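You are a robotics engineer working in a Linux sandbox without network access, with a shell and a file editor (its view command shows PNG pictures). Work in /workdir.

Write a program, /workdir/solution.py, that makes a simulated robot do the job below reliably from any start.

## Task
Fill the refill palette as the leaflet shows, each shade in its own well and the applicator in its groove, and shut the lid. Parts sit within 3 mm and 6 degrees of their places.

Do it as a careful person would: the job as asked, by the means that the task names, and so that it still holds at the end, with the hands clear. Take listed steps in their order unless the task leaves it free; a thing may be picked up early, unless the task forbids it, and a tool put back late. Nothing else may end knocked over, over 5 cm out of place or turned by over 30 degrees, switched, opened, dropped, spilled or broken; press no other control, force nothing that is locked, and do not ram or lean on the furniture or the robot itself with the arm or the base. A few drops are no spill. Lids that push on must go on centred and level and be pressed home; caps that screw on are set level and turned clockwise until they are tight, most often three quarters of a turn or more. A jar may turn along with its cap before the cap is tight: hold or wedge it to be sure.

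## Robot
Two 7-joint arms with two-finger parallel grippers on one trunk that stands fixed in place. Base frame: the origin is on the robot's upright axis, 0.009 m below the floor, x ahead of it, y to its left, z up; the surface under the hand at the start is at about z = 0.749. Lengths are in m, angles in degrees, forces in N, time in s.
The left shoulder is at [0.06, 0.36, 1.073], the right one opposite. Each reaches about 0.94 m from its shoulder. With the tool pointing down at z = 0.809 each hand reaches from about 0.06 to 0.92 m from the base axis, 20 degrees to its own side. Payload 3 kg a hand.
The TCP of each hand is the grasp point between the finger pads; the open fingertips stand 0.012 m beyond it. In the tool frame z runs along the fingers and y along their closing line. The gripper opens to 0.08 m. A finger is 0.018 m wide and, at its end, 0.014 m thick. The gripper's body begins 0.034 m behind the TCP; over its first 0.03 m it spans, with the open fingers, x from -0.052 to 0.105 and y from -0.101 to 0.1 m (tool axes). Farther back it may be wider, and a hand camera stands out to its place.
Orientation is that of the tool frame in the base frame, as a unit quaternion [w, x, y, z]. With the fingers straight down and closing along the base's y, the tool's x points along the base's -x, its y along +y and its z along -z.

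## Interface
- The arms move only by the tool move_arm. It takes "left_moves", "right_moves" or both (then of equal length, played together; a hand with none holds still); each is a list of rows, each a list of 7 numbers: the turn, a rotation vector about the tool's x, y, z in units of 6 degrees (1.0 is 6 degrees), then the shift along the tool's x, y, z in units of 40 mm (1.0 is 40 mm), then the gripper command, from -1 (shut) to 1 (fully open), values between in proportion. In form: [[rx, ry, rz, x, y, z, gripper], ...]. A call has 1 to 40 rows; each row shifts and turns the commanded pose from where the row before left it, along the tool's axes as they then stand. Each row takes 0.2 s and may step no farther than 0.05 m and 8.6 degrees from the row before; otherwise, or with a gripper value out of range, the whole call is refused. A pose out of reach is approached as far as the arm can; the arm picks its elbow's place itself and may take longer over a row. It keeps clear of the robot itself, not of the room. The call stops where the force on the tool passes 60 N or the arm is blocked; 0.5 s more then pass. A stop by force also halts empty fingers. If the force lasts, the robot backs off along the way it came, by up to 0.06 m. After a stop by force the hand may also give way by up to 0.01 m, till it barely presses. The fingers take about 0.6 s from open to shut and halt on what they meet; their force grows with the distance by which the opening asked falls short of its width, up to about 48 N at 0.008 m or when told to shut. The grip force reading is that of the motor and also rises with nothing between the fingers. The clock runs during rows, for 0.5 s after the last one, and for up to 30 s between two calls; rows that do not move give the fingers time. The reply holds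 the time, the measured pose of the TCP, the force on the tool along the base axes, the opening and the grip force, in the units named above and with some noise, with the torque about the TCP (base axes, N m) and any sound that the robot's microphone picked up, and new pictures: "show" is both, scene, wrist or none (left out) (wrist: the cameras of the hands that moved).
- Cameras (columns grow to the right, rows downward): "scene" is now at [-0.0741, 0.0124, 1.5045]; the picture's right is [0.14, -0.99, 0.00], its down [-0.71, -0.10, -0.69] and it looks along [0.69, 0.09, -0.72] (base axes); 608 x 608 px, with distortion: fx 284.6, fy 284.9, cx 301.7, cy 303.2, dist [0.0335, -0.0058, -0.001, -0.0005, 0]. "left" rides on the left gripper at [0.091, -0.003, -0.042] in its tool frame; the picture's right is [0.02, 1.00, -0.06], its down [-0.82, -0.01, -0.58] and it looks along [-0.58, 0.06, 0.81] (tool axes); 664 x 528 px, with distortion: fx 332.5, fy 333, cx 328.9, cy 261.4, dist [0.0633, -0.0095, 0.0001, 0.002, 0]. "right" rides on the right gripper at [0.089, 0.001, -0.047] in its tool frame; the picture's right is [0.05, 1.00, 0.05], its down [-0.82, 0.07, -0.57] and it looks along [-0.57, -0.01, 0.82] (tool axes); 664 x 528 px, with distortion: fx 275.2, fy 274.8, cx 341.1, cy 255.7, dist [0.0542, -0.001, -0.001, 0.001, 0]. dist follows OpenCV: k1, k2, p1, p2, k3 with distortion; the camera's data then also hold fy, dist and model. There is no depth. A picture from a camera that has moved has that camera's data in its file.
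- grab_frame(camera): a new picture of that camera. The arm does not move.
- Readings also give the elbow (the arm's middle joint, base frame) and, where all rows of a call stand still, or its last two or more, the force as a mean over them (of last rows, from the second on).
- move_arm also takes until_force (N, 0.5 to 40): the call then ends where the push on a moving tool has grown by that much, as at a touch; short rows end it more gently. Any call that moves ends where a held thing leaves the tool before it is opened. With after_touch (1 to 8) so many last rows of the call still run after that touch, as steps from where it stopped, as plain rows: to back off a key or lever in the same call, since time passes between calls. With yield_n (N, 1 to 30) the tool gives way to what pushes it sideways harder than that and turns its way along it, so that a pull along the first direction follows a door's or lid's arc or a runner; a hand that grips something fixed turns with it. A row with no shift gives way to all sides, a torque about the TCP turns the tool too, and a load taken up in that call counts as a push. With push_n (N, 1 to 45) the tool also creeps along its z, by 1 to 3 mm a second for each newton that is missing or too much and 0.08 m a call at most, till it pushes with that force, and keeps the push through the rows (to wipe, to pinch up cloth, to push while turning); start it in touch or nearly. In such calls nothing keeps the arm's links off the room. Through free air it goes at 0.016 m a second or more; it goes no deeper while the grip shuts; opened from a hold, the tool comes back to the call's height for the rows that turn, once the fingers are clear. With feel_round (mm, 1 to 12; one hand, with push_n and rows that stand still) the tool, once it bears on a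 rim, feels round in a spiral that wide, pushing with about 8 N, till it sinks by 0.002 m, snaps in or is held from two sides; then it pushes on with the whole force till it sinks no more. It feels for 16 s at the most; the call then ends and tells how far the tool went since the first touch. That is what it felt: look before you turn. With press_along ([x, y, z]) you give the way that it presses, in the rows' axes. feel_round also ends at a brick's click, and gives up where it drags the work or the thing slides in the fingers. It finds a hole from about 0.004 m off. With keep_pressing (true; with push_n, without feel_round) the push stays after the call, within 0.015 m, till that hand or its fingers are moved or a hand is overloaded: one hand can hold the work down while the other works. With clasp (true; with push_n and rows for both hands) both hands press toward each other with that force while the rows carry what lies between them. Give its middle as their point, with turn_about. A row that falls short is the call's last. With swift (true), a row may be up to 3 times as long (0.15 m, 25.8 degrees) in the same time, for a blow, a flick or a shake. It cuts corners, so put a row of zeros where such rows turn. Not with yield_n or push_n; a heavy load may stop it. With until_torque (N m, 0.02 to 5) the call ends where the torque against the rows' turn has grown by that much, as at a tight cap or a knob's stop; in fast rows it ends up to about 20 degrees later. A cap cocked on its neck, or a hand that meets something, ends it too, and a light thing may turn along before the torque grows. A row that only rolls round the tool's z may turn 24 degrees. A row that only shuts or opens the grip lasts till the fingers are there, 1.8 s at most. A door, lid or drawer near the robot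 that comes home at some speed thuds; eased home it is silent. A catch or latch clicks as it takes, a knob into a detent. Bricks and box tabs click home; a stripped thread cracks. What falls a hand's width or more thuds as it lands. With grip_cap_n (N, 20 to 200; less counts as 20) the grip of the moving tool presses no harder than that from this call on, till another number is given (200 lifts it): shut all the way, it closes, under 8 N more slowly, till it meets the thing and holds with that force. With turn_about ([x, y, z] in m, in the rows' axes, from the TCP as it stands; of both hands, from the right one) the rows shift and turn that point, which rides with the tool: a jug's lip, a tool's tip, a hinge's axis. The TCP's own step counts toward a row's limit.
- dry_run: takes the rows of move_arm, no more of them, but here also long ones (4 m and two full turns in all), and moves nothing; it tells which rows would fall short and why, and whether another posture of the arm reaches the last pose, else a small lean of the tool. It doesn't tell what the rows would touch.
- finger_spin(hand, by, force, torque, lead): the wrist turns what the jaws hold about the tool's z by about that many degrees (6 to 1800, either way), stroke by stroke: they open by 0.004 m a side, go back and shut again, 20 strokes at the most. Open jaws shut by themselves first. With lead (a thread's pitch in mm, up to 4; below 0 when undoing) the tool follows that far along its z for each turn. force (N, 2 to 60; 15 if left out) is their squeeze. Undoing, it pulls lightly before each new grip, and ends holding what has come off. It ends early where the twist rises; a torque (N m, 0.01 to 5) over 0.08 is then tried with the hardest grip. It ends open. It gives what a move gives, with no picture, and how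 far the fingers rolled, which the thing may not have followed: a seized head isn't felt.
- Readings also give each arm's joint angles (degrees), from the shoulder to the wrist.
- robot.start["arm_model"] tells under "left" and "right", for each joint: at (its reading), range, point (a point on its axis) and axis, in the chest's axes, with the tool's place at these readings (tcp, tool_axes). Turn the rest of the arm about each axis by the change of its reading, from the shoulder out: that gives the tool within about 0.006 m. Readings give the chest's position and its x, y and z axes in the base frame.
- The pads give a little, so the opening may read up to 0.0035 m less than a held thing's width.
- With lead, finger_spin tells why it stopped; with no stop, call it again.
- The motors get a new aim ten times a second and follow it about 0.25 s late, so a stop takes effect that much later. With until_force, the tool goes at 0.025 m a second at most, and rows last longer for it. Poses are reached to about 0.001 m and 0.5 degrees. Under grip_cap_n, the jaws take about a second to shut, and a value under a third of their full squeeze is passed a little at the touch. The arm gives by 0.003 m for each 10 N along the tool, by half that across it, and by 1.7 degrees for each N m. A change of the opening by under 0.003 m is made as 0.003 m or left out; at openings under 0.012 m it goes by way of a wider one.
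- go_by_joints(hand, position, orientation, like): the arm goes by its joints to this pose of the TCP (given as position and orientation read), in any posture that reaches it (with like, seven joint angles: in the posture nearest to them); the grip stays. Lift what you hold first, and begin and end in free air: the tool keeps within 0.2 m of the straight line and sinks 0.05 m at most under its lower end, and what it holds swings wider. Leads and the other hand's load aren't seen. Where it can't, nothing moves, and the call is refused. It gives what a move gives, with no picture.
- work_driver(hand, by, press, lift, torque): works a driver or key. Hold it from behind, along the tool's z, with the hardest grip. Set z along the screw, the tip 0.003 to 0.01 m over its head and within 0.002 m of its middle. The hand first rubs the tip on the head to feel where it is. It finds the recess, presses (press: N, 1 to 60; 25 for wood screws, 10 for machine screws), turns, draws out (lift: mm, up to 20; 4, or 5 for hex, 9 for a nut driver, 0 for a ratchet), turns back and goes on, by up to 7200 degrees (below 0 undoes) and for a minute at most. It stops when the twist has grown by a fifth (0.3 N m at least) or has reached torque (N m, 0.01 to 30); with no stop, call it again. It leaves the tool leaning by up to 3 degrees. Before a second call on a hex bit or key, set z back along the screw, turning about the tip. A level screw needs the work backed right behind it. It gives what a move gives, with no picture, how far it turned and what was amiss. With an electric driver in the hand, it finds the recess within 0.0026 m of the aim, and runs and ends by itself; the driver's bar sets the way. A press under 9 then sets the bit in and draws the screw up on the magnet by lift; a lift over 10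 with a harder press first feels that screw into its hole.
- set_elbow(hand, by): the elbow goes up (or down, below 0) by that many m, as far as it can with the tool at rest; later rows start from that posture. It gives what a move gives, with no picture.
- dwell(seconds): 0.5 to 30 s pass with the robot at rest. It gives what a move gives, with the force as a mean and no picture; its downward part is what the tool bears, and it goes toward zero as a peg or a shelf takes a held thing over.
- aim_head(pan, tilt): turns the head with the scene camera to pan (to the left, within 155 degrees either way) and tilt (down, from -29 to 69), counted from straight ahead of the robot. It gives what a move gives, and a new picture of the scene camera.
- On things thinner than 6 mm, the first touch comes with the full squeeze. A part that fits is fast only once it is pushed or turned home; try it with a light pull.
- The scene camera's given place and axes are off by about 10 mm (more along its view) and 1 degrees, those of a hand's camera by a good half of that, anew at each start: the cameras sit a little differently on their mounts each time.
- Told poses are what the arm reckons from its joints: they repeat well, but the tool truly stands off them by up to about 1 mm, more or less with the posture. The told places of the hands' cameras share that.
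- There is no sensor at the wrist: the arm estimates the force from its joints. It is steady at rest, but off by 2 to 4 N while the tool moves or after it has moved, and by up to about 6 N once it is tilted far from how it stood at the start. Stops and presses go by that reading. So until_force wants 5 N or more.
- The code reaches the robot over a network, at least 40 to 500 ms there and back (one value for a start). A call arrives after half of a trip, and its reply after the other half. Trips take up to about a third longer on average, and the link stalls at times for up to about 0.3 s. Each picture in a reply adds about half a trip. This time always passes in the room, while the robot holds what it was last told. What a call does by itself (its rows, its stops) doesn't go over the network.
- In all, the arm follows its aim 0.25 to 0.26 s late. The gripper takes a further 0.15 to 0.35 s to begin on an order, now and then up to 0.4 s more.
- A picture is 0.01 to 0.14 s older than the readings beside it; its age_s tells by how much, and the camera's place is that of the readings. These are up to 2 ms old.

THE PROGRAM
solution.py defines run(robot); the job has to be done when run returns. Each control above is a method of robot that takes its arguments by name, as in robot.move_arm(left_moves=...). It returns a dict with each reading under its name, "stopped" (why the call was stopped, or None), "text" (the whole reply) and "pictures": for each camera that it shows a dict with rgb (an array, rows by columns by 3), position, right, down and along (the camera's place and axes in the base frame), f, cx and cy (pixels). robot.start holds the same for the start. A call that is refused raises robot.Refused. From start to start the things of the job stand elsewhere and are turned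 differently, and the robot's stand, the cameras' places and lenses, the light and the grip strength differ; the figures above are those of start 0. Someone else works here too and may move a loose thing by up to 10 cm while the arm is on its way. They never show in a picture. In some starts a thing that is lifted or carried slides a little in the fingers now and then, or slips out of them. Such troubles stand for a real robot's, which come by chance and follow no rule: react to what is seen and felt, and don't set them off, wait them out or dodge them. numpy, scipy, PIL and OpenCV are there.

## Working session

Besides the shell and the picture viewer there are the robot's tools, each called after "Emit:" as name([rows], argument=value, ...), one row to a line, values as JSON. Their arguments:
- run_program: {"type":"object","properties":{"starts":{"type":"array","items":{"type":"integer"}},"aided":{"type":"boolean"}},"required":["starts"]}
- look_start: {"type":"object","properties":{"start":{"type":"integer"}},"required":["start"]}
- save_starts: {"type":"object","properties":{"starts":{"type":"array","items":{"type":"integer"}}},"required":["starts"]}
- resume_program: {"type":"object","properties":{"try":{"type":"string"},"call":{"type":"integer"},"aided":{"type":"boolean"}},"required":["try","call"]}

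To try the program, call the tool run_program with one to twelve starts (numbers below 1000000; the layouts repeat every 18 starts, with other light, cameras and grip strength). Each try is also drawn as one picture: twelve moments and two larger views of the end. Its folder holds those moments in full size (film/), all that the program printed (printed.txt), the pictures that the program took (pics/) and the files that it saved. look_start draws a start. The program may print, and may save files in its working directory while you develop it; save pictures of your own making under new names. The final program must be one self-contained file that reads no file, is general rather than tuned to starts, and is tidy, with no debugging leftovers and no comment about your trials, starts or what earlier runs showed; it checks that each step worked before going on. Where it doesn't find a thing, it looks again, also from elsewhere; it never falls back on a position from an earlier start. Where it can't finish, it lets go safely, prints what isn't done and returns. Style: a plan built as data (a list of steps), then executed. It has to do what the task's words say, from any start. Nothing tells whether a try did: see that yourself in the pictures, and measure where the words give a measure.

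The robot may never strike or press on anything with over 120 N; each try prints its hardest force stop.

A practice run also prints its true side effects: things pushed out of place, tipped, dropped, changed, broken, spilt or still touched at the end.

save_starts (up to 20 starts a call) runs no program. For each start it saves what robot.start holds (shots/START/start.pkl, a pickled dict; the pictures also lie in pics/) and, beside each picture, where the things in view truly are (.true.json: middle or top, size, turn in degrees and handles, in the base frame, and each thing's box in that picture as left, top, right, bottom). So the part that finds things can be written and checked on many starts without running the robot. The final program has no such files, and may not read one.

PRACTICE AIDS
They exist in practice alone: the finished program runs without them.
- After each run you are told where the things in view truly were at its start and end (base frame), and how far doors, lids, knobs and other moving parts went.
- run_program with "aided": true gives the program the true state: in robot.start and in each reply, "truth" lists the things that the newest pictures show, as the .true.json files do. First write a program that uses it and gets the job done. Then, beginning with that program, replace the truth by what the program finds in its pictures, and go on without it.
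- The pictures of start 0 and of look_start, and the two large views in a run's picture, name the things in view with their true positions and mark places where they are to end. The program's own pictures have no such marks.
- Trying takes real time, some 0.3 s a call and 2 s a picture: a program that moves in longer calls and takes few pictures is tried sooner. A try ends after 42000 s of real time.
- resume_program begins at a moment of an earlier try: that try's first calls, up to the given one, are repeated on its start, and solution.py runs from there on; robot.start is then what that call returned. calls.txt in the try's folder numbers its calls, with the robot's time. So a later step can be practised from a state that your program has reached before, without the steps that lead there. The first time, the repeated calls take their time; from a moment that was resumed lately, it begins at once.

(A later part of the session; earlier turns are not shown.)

```bash
cd /workdir && cmp solution.py data/solution_050.py && echo same && wc -l solution.py src/*.py && ls runs | tail -25 && cat runs/052_start213/printed.txt | tail -60
```

```text
same
  1974 solution.py
   262 src/a_geometry.py
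   515 src/b_arm.py
   181 src/c_view.py
   148 src/d_palette.py
    70 src/e_leaflet.py
   250 src/f_parts.py
   538 src/g_job.py
  3938 total
049_start192
049_start193
049_start194
049_start195
049_start196
049_start197
051_start195
051_start198
051_start199
051_start200
051_start201
051_start202
051_start203
052_start204
052_start205
052_start206
052_start207
052_start208
052_start209
052_start210
052_start211
052_start212
052_start213
052_start214
052_start215
seat applicator: stopped in row 5 (right hand): the held thing left the tool
The palette is filled and its lid is shut.
```

```bash
cd /workdir && cat src/g_job.py
```

```text
# ---------------------------------------------------------------- the steps

LID_WIDE, LID_HALF_OPEN, LID_AJAR = 137, 50, 10
LID_STOPS = LID_WIDE, 105, 90, 70, LID_HALF_OPEN, 30
SEAT_HOVER = 18 * MM
NUDGES = np.array([(0, 0, 0), (0, -1, 0), (0, 1, 0), (-1, 0, 0), (1, 0, 0), (0, 0, 0)]) * WELL_MARGIN


class Job:
    """The robot, what it knows so far, and the steps that it can take."""

    def __init__(self, robot):
        self.robot = robot
        self.arms = [Arm(robot, "left"), Arm(robot, "right")]
        self.scene = None
        self.overview = []
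        self.checked = self.latched = False
        self.attempt = 0

    # -- the arms take turns

    def nearest_arm(self, point):
        return min(self.arms, key=lambda arm: np.linalg.norm(point[:3] - arm.shoulder))

    def withdraw(self, arm):
        if self.scene:
            travel(self.scene, arm, arm.ready)
        else:
            arm.move([raised(arm.pose, max(arm.ready[2] - arm.pose[2], 0)), arm.ready])

    def park(self, but=None):
        for arm in self.arms:
            if arm is not but and not arm.parked:
                self.withdraw(arm)
                arm.move_by_joints(arm.rest)

    def work_with(self, arm):
        """Park the other arm, and bring this one out with its elbow up."""
        self.park(but=arm)
        if arm.parked:
            arm.move_by_joints(arm.ready)
        elif arm.twisted and not arm.load:
            self.withdraw(arm)
            arm.move_by_joints(arm.ready)

    # -- looking

    def look_at(self, arm, points, wishes, gap=14 * MM):
        """Views of points, one for each wish: the hand's yaw and the camera's place from them in its axes."""
        self.work_with(arm)
        if not arm.load:
            arm.aperture = FULL_OPENING
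        views = []
        for yaw, *place in wishes:
            yaw += wrapped(50 * self.attempt, 150)
            eye = carried(frame(*points.mean(0), yaw=yaw), [place])[0]
            travel(self.scene, arm, viewpoint(self.scene, arm, points, eye, yaw, views, gap))
            views.append(arm.look())
        return views

    def look_at_palette(self, arm, wishes=((-25, -0.11, 0, 0.19), (30, -0.11, 0, 0.19)), gap=14 * MM):
        bearing = arm.bearing(self.scene.palette)
        points = carried(frames(self.scene.palette), rim_points(BASE_HALF, 40 * MM)[0])
        return self.look_at(arm, points, [(bearing + turn * arm.side, *place) for turn, *place in wishes], gap)

    def see_palette(self, arm):
        """Look at the palette and note where it and its lid stand; gives the views."""
        views = self.look_at_palette(arm)
        if not track_palette(self.scene, views):
            raise Setback("the palette is not to be seen")
        self.scene.lid = lid_angle(self.scene, views)
        if self.scene.lid is None:
            raise Setback("the lid is not to be seen")
        return views

    def look_at_part(self, arm, part, yaw):
        """Three close views, far enough apart to tell a part's height."""
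        points = carried(frames(part.pose), rim_points(self.scene.half(part), 20 * MM)[0])
        height = 0.11 + 0.6 * part.shape.half[0]
        places = (-0.1, 0, height - 0.02), (-0.035, 0.06, height), (-0.035, -0.06, height)
        return self.look_at(arm, points, [(yaw, *place) for place in places])

    def locate(self, part, views):
        """Note a part's exact pose and how it lies, from close views; a standing pan keeps facing as it did."""
        expected = part.pose
        part.lose(expected)
        share, pose, lie = measure_part(self.scene, views, part)
        if share < 0.6:
            raise Setback(f"{part} is no longer where it was")
        if part.standing and lie is part.lie and abs(wrapped(pose[5] - expected[5])) > 140:
            pose[5] += 180
        part.pose, part.lie = pose, lie
        part.tumbled |= part.standing

    def locate_neighbours(self, part, views):
        """Note the exact poses of the parts that lie so close to a part that they may be in the fingers' way."""
        scene = self.scene
        for other in scene.parts:
            loose = other is not part and other.pose is not None and not other.seated and not other.standing
            if loose and scene.part_solid(other).distance(part.pose[:3]) < 45 * MM:
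                share, pose, _ = measure_lying(scene, views, replace(other, last_place=other.pose[:3]))
                if share > 0.75:
                    other.pose = pose

    # -- getting to know the table

    def find_things(self):
        """From high up, find the palette and the leaflet roughly."""
        views = []
        for arm in self.arms:
            self.work_with(arm)
            shift = carried(frame(yaw=100 * self.attempt), [[0.07 * bool(self.attempt), 0, 0]])[0]
            arm.move([np.append([0.55, 0.14 * arm.side, 1.10] + shift, [0, 0, 0])])
            views.append(arm.look())
        self.park()
        views.append(View(self.robot.aim_head(pan=0, tilt=42)["pictures"]["scene"]))
        scene = next(filter(None, map(find_palette, views)), None)
        if not scene:
            raise Setback("the palette is not to be seen")
        for kind, shape in ("eyeshadow", ROUND), ("oblong refill", OBLONG):
            scene.parts += [Part(f"{kind} {number}", shape, seat) for number, seat in enumerate(shape.seats, 1)]
        scene.parts.append(Part("applicator", STICK, STICK.seats[0]))
        scene.leaflet = leaflet_frame(scene, search_leaflet(scene, views))
        self.scene, self.overview = scene, views

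    def calibrate_hand(self, arm):
        """Look at the palette from all round, to learn its exact place and how the camera sits."""
        scene, sightings = self.scene, []
        high = [(0, -0.13, 0, 0.25), (-65, -0.11, 0.04, 0.25), (60, -0.11, 0, 0.25)]
        low = [(0, -0.12, 0, 0.13), (-130, -0.09, 0, 0.18)]
        for wishes, gap in (high, 30 * MM), (low, 25 * MM):
            views = self.look_at_palette(arm, wishes, gap)
            sightings += filter(None, [sight_palette(scene, view)[0] for view in views])
            if len(sightings) < 3 or calibrate(scene, arm, sightings) < 0.7:
                raise Setback("the pictures of the palette don't agree")
            scene.lid = lid_angle(scene, [edges.view for edges in sightings])
        if scene.lid is None:
            raise Setback("the lid is not to be seen")
        if not scene.height_felt:
            self.stand_over(arm, [-9 * MM, -21 * MM, 45 * MM], 20 * MM)
            self.palette_stays(arm)
            height = self.feel_down(arm, 70 * MM)
            arm.back_off(45 * MM)
            self.palette_stays(arm)
            scene.palette[2], scene.height_felt = height, True
            calibrate(scene, arm, sightings)
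        arm.white = known_median([palette_white(scene, edges.view) for edges in sightings])

    def palette_stays(self, arm):
        _, pose = sight_palette(self.scene, arm.look())
        if pose is None or np.linalg.norm(pose[:2] - self.scene.palette[:2]) > 15 * MM:
            raise Setback("the palette is no longer where it was")

    def stand_over(self, arm, spot, opening):
        """Bring the fingertips to a spot in the palette's frame, side by side along its front."""
        scene = self.scene
        tips = frames(scene.palette) @ frame(*np.multiply(spot, scene.scale))
        poses = arm.poses_for(np.array([tips @ frame(lean_x=lean, yaw=yaw) @ frame(z=FINGERTIP)
                                        for lean, yaw in product((0, -12, 12), (90, -90))]))
        lid = scene.lid if scene.lid > 45 else 0
        pose = first_free(replace(scene, lid=lid), arm, poses, tilt_of(poses) / 3, opening, 4 * MM)
        if pose is None:
            raise Setback(f"the {arm.name} hand can't get to the palette")
        self.work_with(arm)
        arm.aperture = opening
        travel(scene, arm, pose)
        arm.grip(opening)

    @staticmethod
    def feel_down(arm, depth):
        """Go down up to a touch; gives the height of the fingertips there."""
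        if not arm.move([raised(arm.pose, -depth)], FEELING, feel=LIGHT_TOUCH):
            raise Setback("the fingers met nothing")
        return carried(frames(arm.pose), arm.fingers(arm.opening))[:, 2].min() - 0.5 * MM

    def read_leaflet(self):
        """Note each seat's colour from the leaflet's drawing of the filled palette."""
        scene = self.scene
        if self.attempt in (1, 3):
            self.swing_lid(min(scene.lid, 90))
        elif self.attempt:
            self.see_palette(self.nearest_arm(scene.palette))
        yaw = poses_of(scene.leaflet)[5] + 90
        sheet = carried(scene.leaflet, rim_points(LEAFLET_HALF * 0.8, 0.1)[0])
        drawing = carried(scene.leaflet, DRAWING_CENTRE + rim_points(BASE_HALF * DRAWING_SCALE, 0.04)[0])
        arm = self.nearest_arm(drawing.mean(0))
        views = self.look_at(arm, sheet, [(yaw, -0.3, 0, 0.26)], 30 * MM)
        values = trace_leaflet(scene, views[0], search_leaflet(scene, views + self.overview))
        if values is None:
            raise Setback("the leaflet is not to be seen")
        scene.leaflet, scene.leaflet_scale = leaflet_frame(scene, values), values[4]
        views = self.look_at(arm, drawing, [(yaw + turn, -0.11, 0, 0.2) for turn in (-10, 20, 48)], 20 * MM)
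        traced = [(view, trace_leaflet(scene, view, values)) for view in views]
        readings = agreeing([drawn_colours(scene, view, fit) for view, fit in traced if fit is not None])
        if len(readings) < 2:
            raise Setback("the drawing is not to be seen")
        colours = real_colour(known_median(np.concatenate(readings, 1), 1))
        gaps = colour_gap(colours[:-1, None], colours[:-1]) + np.eye(len(colours) - 1)
        if not gaps.min() > 0.15:
            raise Setback("the shades in the drawing are hidden or can't be told apart")
        for part, colour in zip(scene.parts, colours):
            part.colour = colour

    def find_parts(self):
        """Look for the parts whose place isn't known: near where they were, else all over and behind the lid."""
        scene = self.scene
        if self.attempt in (2, 4):
            self.swing_lid(LID_HALF_OPEN if scene.lid > 90 else LID_WIDE)
        places = [part.last_place for part in scene.parts if part.pose is None]
        if self.attempt == 0 and all(place is not None for place in places):
            spots, reach, height = [place[:2] for place in places], 0.11, 0.22
            area = np.min(spots, 0) - 0.16, np.max(spots, 0) + 0.16
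        else:
            sides = (0.25, -0.25) if self.attempt == 0 else (0.42, 0.21, 0, -0.21, -0.42)
            spots = [(x, scene.palette[1] + side) for side in sides for x in (0.58, 0.78)]
            reach, height, area = 0.12, 0.27, WORK_AREA
        views = []
        for spot in spots:
            points = rim_points((reach, reach), reach)[0] + [*spot, scene.palette[2]]
            arm = self.nearest_arm(points.mean(0))
            views += self.look_at(arm, points, [(arm.bearing(spot) + turn, -0.14, 0, height) for turn in (-20, 20)])
        identify(scene, search_parts(scene, views, area), 1 + 0.05 * self.attempt)
        missing = [part.name for part in scene.parts if part.pose is None]
        if missing:
            raise Setback("not found: " + ", ".join(missing))

    # -- moving parts

    def take(self, part, planner):
        """Pick a part up in the way that the planner finds; gives that way."""
        scene = self.scene
        transfer = planner(scene, self.arms, part)
        arm = transfer.arm if transfer else self.nearest_arm(part.pose)
        views = self.look_at_part(arm, part, transfer.pick[5] if transfer else arm.bearing(part.pose))
        self.locate(part, views)
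        self.locate_neighbours(part, views)
        transfer = planner(scene, [arm], part) or planner(scene, self.arms, part)
        if not transfer:
            raise Setback("there is no room to take it")
        arm, pick = transfer.arm, transfer.pick
        self.work_with(arm)
        arm.grip(transfer.opening)
        travel(scene, arm, raised(pick, HOVER))
        arm.settle(raised(pick, HOVER))
        lying = part.pose
        if shift_seen(scene, [arm.look()], part, frames(lying)) > (3.5 + tilt_of(pick) / 15) * MM:
            part.lose(lying)
            raise Setback("it is no longer where it was")
        part.lose(lying)
        part.failed_grips.append(pick[5])
        if arm.move([raised(pick, -1.5 * MM)], 2 * FEELING, feel=LIGHT_TOUCH):
            if arm.pose[2] - FINGERTIP > lying[2] + scene.half(part)[2] - 3 * MM:
                raise Setback("the fingers met something on their way down")
            short = max(arm.pose[2] + MM - pick[2], 0)
            transfer.held = np.linalg.inv(frames(raised(pick, short))) @ frames(pick) @ transfer.held
            pick, transfer.place = raised([pick, transfer.place], short)
            arm.back_off(3 * MM)
        arm.settle(pick)
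        arm.grip(0)
        by_its_edges = part.shape is STICK and arm.holds(transfer.width * np.sqrt(2))
        if not (arm.holds(transfer.width) or by_its_edges):
            raise Setback("the fingers did not close on it")
        part.failed_grips.pop()
        arm.load, arm.load_frame, arm.picked_at = part, transfer.held, pick
        arm.move([raised(pick, 14 * MM)], SLOW)
        if tilt_of(lying) < 1 and not scene.over_base(lying[:3], 20 * MM):
            scene.free_spots.append(raised(lying[:3], -scene.half(part)[2]))
        return transfer

    @staticmethod
    def release(arm, pose):
        """Let go of the load at a pose, rise, and feel that it doesn't cling to a finger."""
        part = arm.load
        for again in range(4):
            if again:
                arm.move([raised(pose, again * MM)], FEELING, feel=LIGHT_TOUCH)
            arm.grip(arm.opening + RELEASE_PLAY + (1 + 3 * again) * MM)
            arm.load = None
            part.lose(arm.pose)
            arm.move([raised(arm.pose, HOVER)], SLOW)
            arm.grip(0)
            if not arm.gripping:
                return
            arm.load = part
        raise Setback("it clings to a finger")

    def set_down(self, arm, pose):
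        """Carry the load to a pose, lower it up to a touch, and let go."""
        travel(self.scene, arm, raised(pose, SEAT_HOVER))
        arm.move([pose], FEELING, feel=LIGHT_TOUCH)
        self.release(arm, pose)

    def carry_over(self, arm, place):
        """Bring the load over a pose on the palette, and follow the palette if it has moved; gives that pose."""
        scene = self.scene
        in_palette = np.linalg.inv(frames(scene.palette)) @ frames(place)
        travel(scene, arm, raised(place, SEAT_HOVER))
        for _ in range(3):
            if not track_palette(scene, [arm.look()]):
                self.see_palette(arm)
            aimed, place = place, arm.poses_for(frames(scene.palette) @ in_palette)
            if np.linalg.norm(raised(place, SEAT_HOVER)[:3] - arm.pose[:3]) > 8 * MM:
                travel(scene, arm, raised(place, SEAT_HOVER))
            change = np.linalg.norm(place[:3] - aimed[:3])
            if change < 8 * MM:
                return (place + aimed) / 2 if change < 2 * MM else place
        raise Setback("the palette does not stay in its place")

    @staticmethod
    def feel_into_seat(arm, place):
        """Lower the load; while it stops short on the rim, try again a little to each side. Gives the last pose."""
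        for nudge in carried(frame(yaw=place[5]), NUDGES):
            pose = place + np.append(nudge, [0, 0, 0])
            arm.settle(raised(pose, WELL_DEPTH + 3 * MM))
            arm.move([pose], FEELING, feel=LIGHT_TOUCH)
            if arm.pose[2] - pose[2] < 1.3 * MM:
                break
        return pose

    def handle_feels_flat(self, arm):
        """Touch the applicator with the shut fingers: on an edge, its square handle stands higher than on a face."""
        height = self.feel_down(arm, HOVER + 2 * WELL_DEPTH) - self.scene.palette[2]
        arm.back_off(HOVER)
        return height < (2 * STICK.half[2] - WELL_DEPTH) * self.scene.scale + 2.6 * MM

    def seat(self, part):
        """Put a part into its seat and see that it lies there."""
        part.seatings += 1
        transfer = self.take(part, transfer_to_seat)
        arm = transfer.arm
        place = self.feel_into_seat(arm, self.carry_over(arm, transfer.place))
        self.release(arm, place)
        self.confirm_seated(arm, part, place[5], part.shape is not STICK or self.handle_feels_flat(arm))

    def confirm_seated(self, arm, part, yaw, feels_flat=True):
        scene = self.scene
        part.seated, part.pose = False, poses_of(scene.seat_frame(part))
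        views = self.look_at_part(arm, part, yaw)
        track_palette(scene, views)
        part.seated = feels_flat and lies_in_seat(as_seen_in(scene, views), views, part)
        if not part.seated:
            part.tumbled = True
            self.locate(part, views)
            raise Setback(f"{part} does not lie flat in its seat")

    def set_aside(self, part):
        """Lay a part down where it is easy to get at; unless it lies face up, turn it on by a quarter."""
        part.seatings = 0
        transfer = self.take(part, transfer_aside)
        self.set_down(transfer.arm, transfer.place)
        note_laid_aside(part, transfer)

    def check_filling(self):
        """See that every seat holds its own part."""
        arm = self.nearest_arm(self.scene.palette)
        views = self.see_palette(arm)
        for part in self.scene.parts:
            if shift_seen(self.scene, views, part, self.scene.seat_frame(part)) > 2 * MM:
                self.confirm_seated(arm, part, arm.bearing(self.scene.palette))
        self.checked = True

    # -- the lid

    def make_room_for_lid(self):
        """While the lid's tab can't be taken, draw the palette away from the leaflet by an empty well."""
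        scene = self.scene
        wells = [part.seat for part in scene.parts if part.shape is OBLONG and not part.seated]
        pull = np.append(unit(scene.leaflet[:2, 2]) * 25 * MM, [0, 0, 0, 0])
        while wells and tab_is_barred(scene, self.arms):
            arm = self.nearest_arm(scene.palette)
            self.see_palette(arm)
            before = scene.palette.copy()
            self.stand_over(arm, [*min(wells, key=lambda well: abs(well[0]))[:2], 30 * MM], 0)
            self.feel_down(arm, 42 * MM)
            arm.back_off(2.5 * MM)
            arm.move([arm.pose + pull], SLOW, feel=2 * LIGHT_TOUCH)
            arm.back_off(HOVER)
            scene.palette = before + pull
            self.see_palette(arm)
            if (scene.palette - before) @ unit(pull) < 5 * MM:
                raise Setback("the palette did not follow the hand")

    def swing_lid(self, goal):
        """Turn the lid to an angle by its tab, gripping anew where the wrist runs out."""
        scene = self.scene
        width = 2 * TAB_HALF_WIDTH * scene.scale
        self.see_palette(self.nearest_arm(scene.palette))
        while abs(scene.lid - goal) > 4 and max(scene.lid, goal) > LID_AJAR:
            swing = best_swing(scene, self.arms, goal)
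            if not swing:
                raise Setback("there is no room to take the lid's tab")
            arm = swing.arm
            self.work_with(arm)
            arm.grip(width + TAB_PLAY)
            travel(scene, arm, swing.entry)
            arm.settle(swing.entry)
            arm.settle(swing.arc[0])
            arm.grip(0)
            if not arm.holds(width):
                raise Setback("the fingers did not close on the tab")
            arm.move(swing.arc, SLOW)
            scene.lid = swing.angle
            arm.grip(width + TAB_PLAY)
            arm.move([swing.leave], SLOW)
            self.see_palette(arm)
            if abs(scene.lid - swing.angle) > 10:
                raise Setback("the lid did not follow the hand")

    def press_lid(self):
        """Press on the lid's front edge, ever harder, till it has clicked, and feel that it stays down."""
        scene = self.scene
        arm = self.nearest_arm(scene.palette)
        self.stand_over(arm, [0, HINGE - LID_LENGTH + 3 * MM, 56 * MM], 0)
        arm.heard_click = False
        self.feel_down(arm, 50 * MM)
        arm.press_home()
        height = self.feel_down(arm, 40 * MM) - scene.palette[2]
        arm.back_off(40 * MM)
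        if height > LID_HEIGHT * scene.scale + (3 if arm.heard_click else 2) * MM:
            raise Setback("the lid springs back")
        scene.lid, self.latched = 0, True

    def let_go(self):
        """After a setback: put back what is held, open the fingers and draw them back."""
        scene = self.scene
        for arm in self.arms:
            if arm.parked or not scene:
                continue
            arm.send([arm.row()] * 4)
            if arm.load and arm.gripping:
                self.set_down(arm, arm.picked_at)
                continue
            if arm.load:
                arm.load.lose(arm.pose)
                arm.load.tumbled = True
                arm.load = None
            if arm.gripping:
                arm.grip(min(arm.opening + 8 * MM, FULL_OPENING))
            at_lid = gap_to(scene.lid_solids(scene.lid), arm.hull(arm.pose, arm.opening)) < 10 * MM
            if at_lid or arm.pose[2] < scene.table + 50 * MM:
                arm.back_off(HOVER)


# ---------------------------------------------------------------- the plan

MOST_ATTEMPTS = 8
SEATINGS_IN_A_ROW = 3


@dataclass(frozen=True)
class Step:
    """One of the job's steps with its arguments."""
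    action: object
    arguments: tuple = ()

    def __str__(self):
        return " ".join([self.action.__name__.replace("_", " "), *map(str, self.arguments)])


def next_move(scene, arms, parts, moved):
    """The next thing to do with one of the parts, as (lid angle, action, part, transfer); None without any."""
    angles = [scene.lid] + [angle for angle in LID_STOPS if abs(angle - scene.lid) > 6]
    seatable = [part for part in parts if part in moved or part.seatings < SEATINGS_IN_A_ROW]
    movable = [part for part in parts if moved.count(part) < (1 if part.lie is FACE_UP else 3)]
    for action, planner, choice in (Job.seat, transfer_to_seat, seatable), (Job.set_aside, transfer_aside, movable):
        for angle, part in product(angles, choice):
            transfer = planner(replace(scene, lid=angle), arms, part)
            if transfer:
                return angle, action, part, transfer
    return None


def plan_filling(scene, arms):
    """Steps that seat the parts in the leaflet's order, worked out on a copy of the scene."""
    draft = replace(scene, parts=[replace(part) for part in scene.parts], free_spots=list(scene.free_spots))
    steps, moved = [], []
    for shape in ROUND, OBLONG, STICK:
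        if shape is OBLONG:
            steps.append(Step(Job.make_room_for_lid))
        while waiting := [part for part in draft.parts if part.shape is shape and not part.seated]:
            waiting.sort(key=lambda part: (not draft.over_base(part.pose[:3]), -part.pose[1]))
            move = next_move(draft, arms, waiting, moved)
            if not move:
                return steps + [Step(Job.seat, (scene.parts[draft.parts.index(waiting[0])],))]
            angle, action, part, transfer = move
            if angle != draft.lid:
                steps.append(Step(Job.swing_lid, (angle,)))
            steps.append(Step(action, (scene.parts[draft.parts.index(part)],)))
            moved.append(part)
            draft.lid, part.seated = angle, action is Job.seat
            note_laid_aside(part, transfer)
    return steps + [Step(Job.check_filling), Step(Job.swing_lid, (LID_AJAR,)), Step(Job.press_lid)]


def make_plan(job):
    """The steps that are left, as far as they can be planned from what is known."""
    scene = job.scene
    steps = [] if scene else [Step(Job.find_things)]
    steps += [Step(Job.calibrate_hand, (arm,)) for arm in job.arms if arm.white is None]
    if not steps and scene.lid is None:
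        return [Step(Job.see_palette, (job.nearest_arm(scene.palette),))]
    if steps or scene.parts[0].colour is None:
        return steps + [Step(Job.make_room_for_lid), Step(Job.read_leaflet), Step(Job.find_parts)]
    if any(part.pose is None for part in scene.parts):
        return [Step(Job.find_parts)]
    if not job.checked:
        return plan_filling(scene, job.arms)
    return [] if job.latched else [Step(Job.swing_lid, (LID_AJAR,)), Step(Job.press_lid)]


def attempt(job, step):
    """Take a step; tells whether it worked."""
    try:
        step.action(job, *step.arguments)
    except (Setback, job.robot.Refused) as setback:
        print(f"{step}: {setback}")
        return False
    return True


def run(robot):
    job = Job(robot)
    failures = Counter()
    while max(failures.values(), default=0) < MOST_ATTEMPTS and (plan := make_plan(job)):
        for step in plan:
            job.attempt = failures[step]
            if not attempt(job, step):
                failures[step] += 1
                any(attempt(job, Step(Job.let_go)) for _ in range(3))
                break
            if step.action is Job.find_parts:
                del failures[step]
    attempt(job, Step(Job.park))
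    if job.latched:
        print("The palette is filled and its lid is shut.")
    else:
        unseated = [part.name for part in job.scene.parts if not part.seated] if job.scene else ["all parts"]
        print("Not done: the lid is not shut" + (f"; not seated: {', '.join(unseated)}." if unseated else "."))
```

```bash
cd /workdir && ls runs/052_start213 && ls runs/052_start213/pics | grep png | tail -40 | tr '\n' ' '; echo; wc -l runs/052_start213/calls.txt; cat dev/calls.py; cat dev/fp.py; grep -n "left the tool" runs/052_start213/calls.txt | cut -c1-300
```

```text
calls.txt
film
film.png
pics
printed.txt
solution.py
383_left.png 385_left.png 387_left.png 389_left.png 391_left.png 398_left.png 404_left.png 411_left.png 413_left.png 415_left.png 421_right.png 423_right.png 425_right.png 428_right.png 435_right.png 442_right.png 445_right.png 447_right.png 449_right.png 451_right.png 453_right.png 458_right.png 468_right.png 470_right.png 472_right.png 474_right.png 476_right.png 481_right.png 487_right.png 498_right.png 500_right.png 502_right.png 507_left.png 509_left.png 511_left.png 513_left.png 529_right.png 531_right.png 546_left.png 548_left.png 
513 runs/052_start213/calls.txt
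exec(open('/workdir/dev/lib.py').read())
d=sorted(glob.glob('runs/'+sys.argv[1]+'*'))[-1]; L=load(d); A={n:Arm(Fake(L[0][2]),n) for n in('left','right')}
a,b=int(sys.argv[2]),int(sys.argv[3])
for n,(name,k,r,tag) in enumerate(L):
    if 'left_position' in r:
        for x in A.values(): x.read(r)
    if a<=n<=b:
        h='left' if 'left_moves' in k or k.get('camera')=='left' or k.get('hand')=='left' else 'right'
        if name=='grab_frame': print(n,'look',k['camera']); continue
        o={q:v for q,v in k.items() if not q.endswith('moves')}
        near=sorted([x for x in r.get('truth',[]) if 'refill'==x['name'][-6:] or x['name']=='applicator'],key=lambda x:np.linalg.norm(x['centre']-A[h].pose[:3]))[:1]
        print(n,h[0],len(k.get(h+'_moves',[])),*o.values(),np.array2string(A[h].pose*[1e3,1e3,1e3,1,1,1],precision=1),'op%.1f'%(A[h].opening*1e3),'F',np.round(r[h+'_contact_force']).astype(int),(r['stopped'] or '')[:40],*[(np.round(np.array(x['centre'])*1e3).astype(int).tolist(),x['tilt']) for x in near], np.round(r[h+'_joint angles']).astype(int) if len(sys.argv)>4 else '')
exec(open('/workdir/dev/lib.py').read())
d=rundir(sys.argv[1]); s=float(sys.argv[3]); ims=[]
for n in map(int,sys.argv[4:]):
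    im=cv2.imread(glob.glob(d+'/pics/%03d_*.png'%n)[0]); im=cv2.resize(im,(int(664*s),int(528*s)),interpolation=cv2.INTER_AREA); cv2.putText(im,str(n),(3,14),0,.5,(0,255,255)); ims.append(im)
sheet(ims,int(sys.argv[2]))
```

```bash
cd /workdir && cat runs/052_start206/printed.txt; head -40 runs/052_start206/calls.txt | cut -c1-260
```

```text
calibrate hand left: the palette is no longer where it was
calibrate hand left: stopped in row 1 (left hand): the force on the tool passed its limit at 60 N (the readings are from after the stop)
seat oblong refill 1: the fingers met something on their way down
The palette is filled and its lid is shut.
1 1.4 s move_arm
2 4.1 s go_by_joints
3 7.6 s move_arm
4 7.7 s grab_frame
5 10.0 s move_arm
6 12.7 s go_by_joints
7 15.4 s go_by_joints
8 17.6 s move_arm
9 17.7 s grab_frame
10 20.0 s move_arm
11 22.7 s go_by_joints
12 23.8 s aim_head
13 38.0 s go_by_joints
14 40.3 s move_arm
15 40.4 s grab_frame
16 43.5 s move_arm
17 43.5 s grab_frame
18 48.2 s move_arm
19 48.3 s grab_frame
20 51.0 s move_arm
21 51.1 s grab_frame
22 55.2 s move_arm
23 55.3 s grab_frame
24 60.2 s move_arm
25 61.0 s move_arm
26 61.0 s grab_frame
27 63.6 s move_arm
28 65.7 s move_arm
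29 65.8 s grab_frame
30 68.3 s move_arm
31 68.3 s grab_frame
32 71.4 s move_arm
33 71.5 s grab_frame
34 74.3 s move_arm
35 74.3 s grab_frame
36 77.6 s move_arm
37 77.7 s grab_frame
38 81.5 s move_arm
39 82.3 s move_arm
40 82.3 s grab_frame
```

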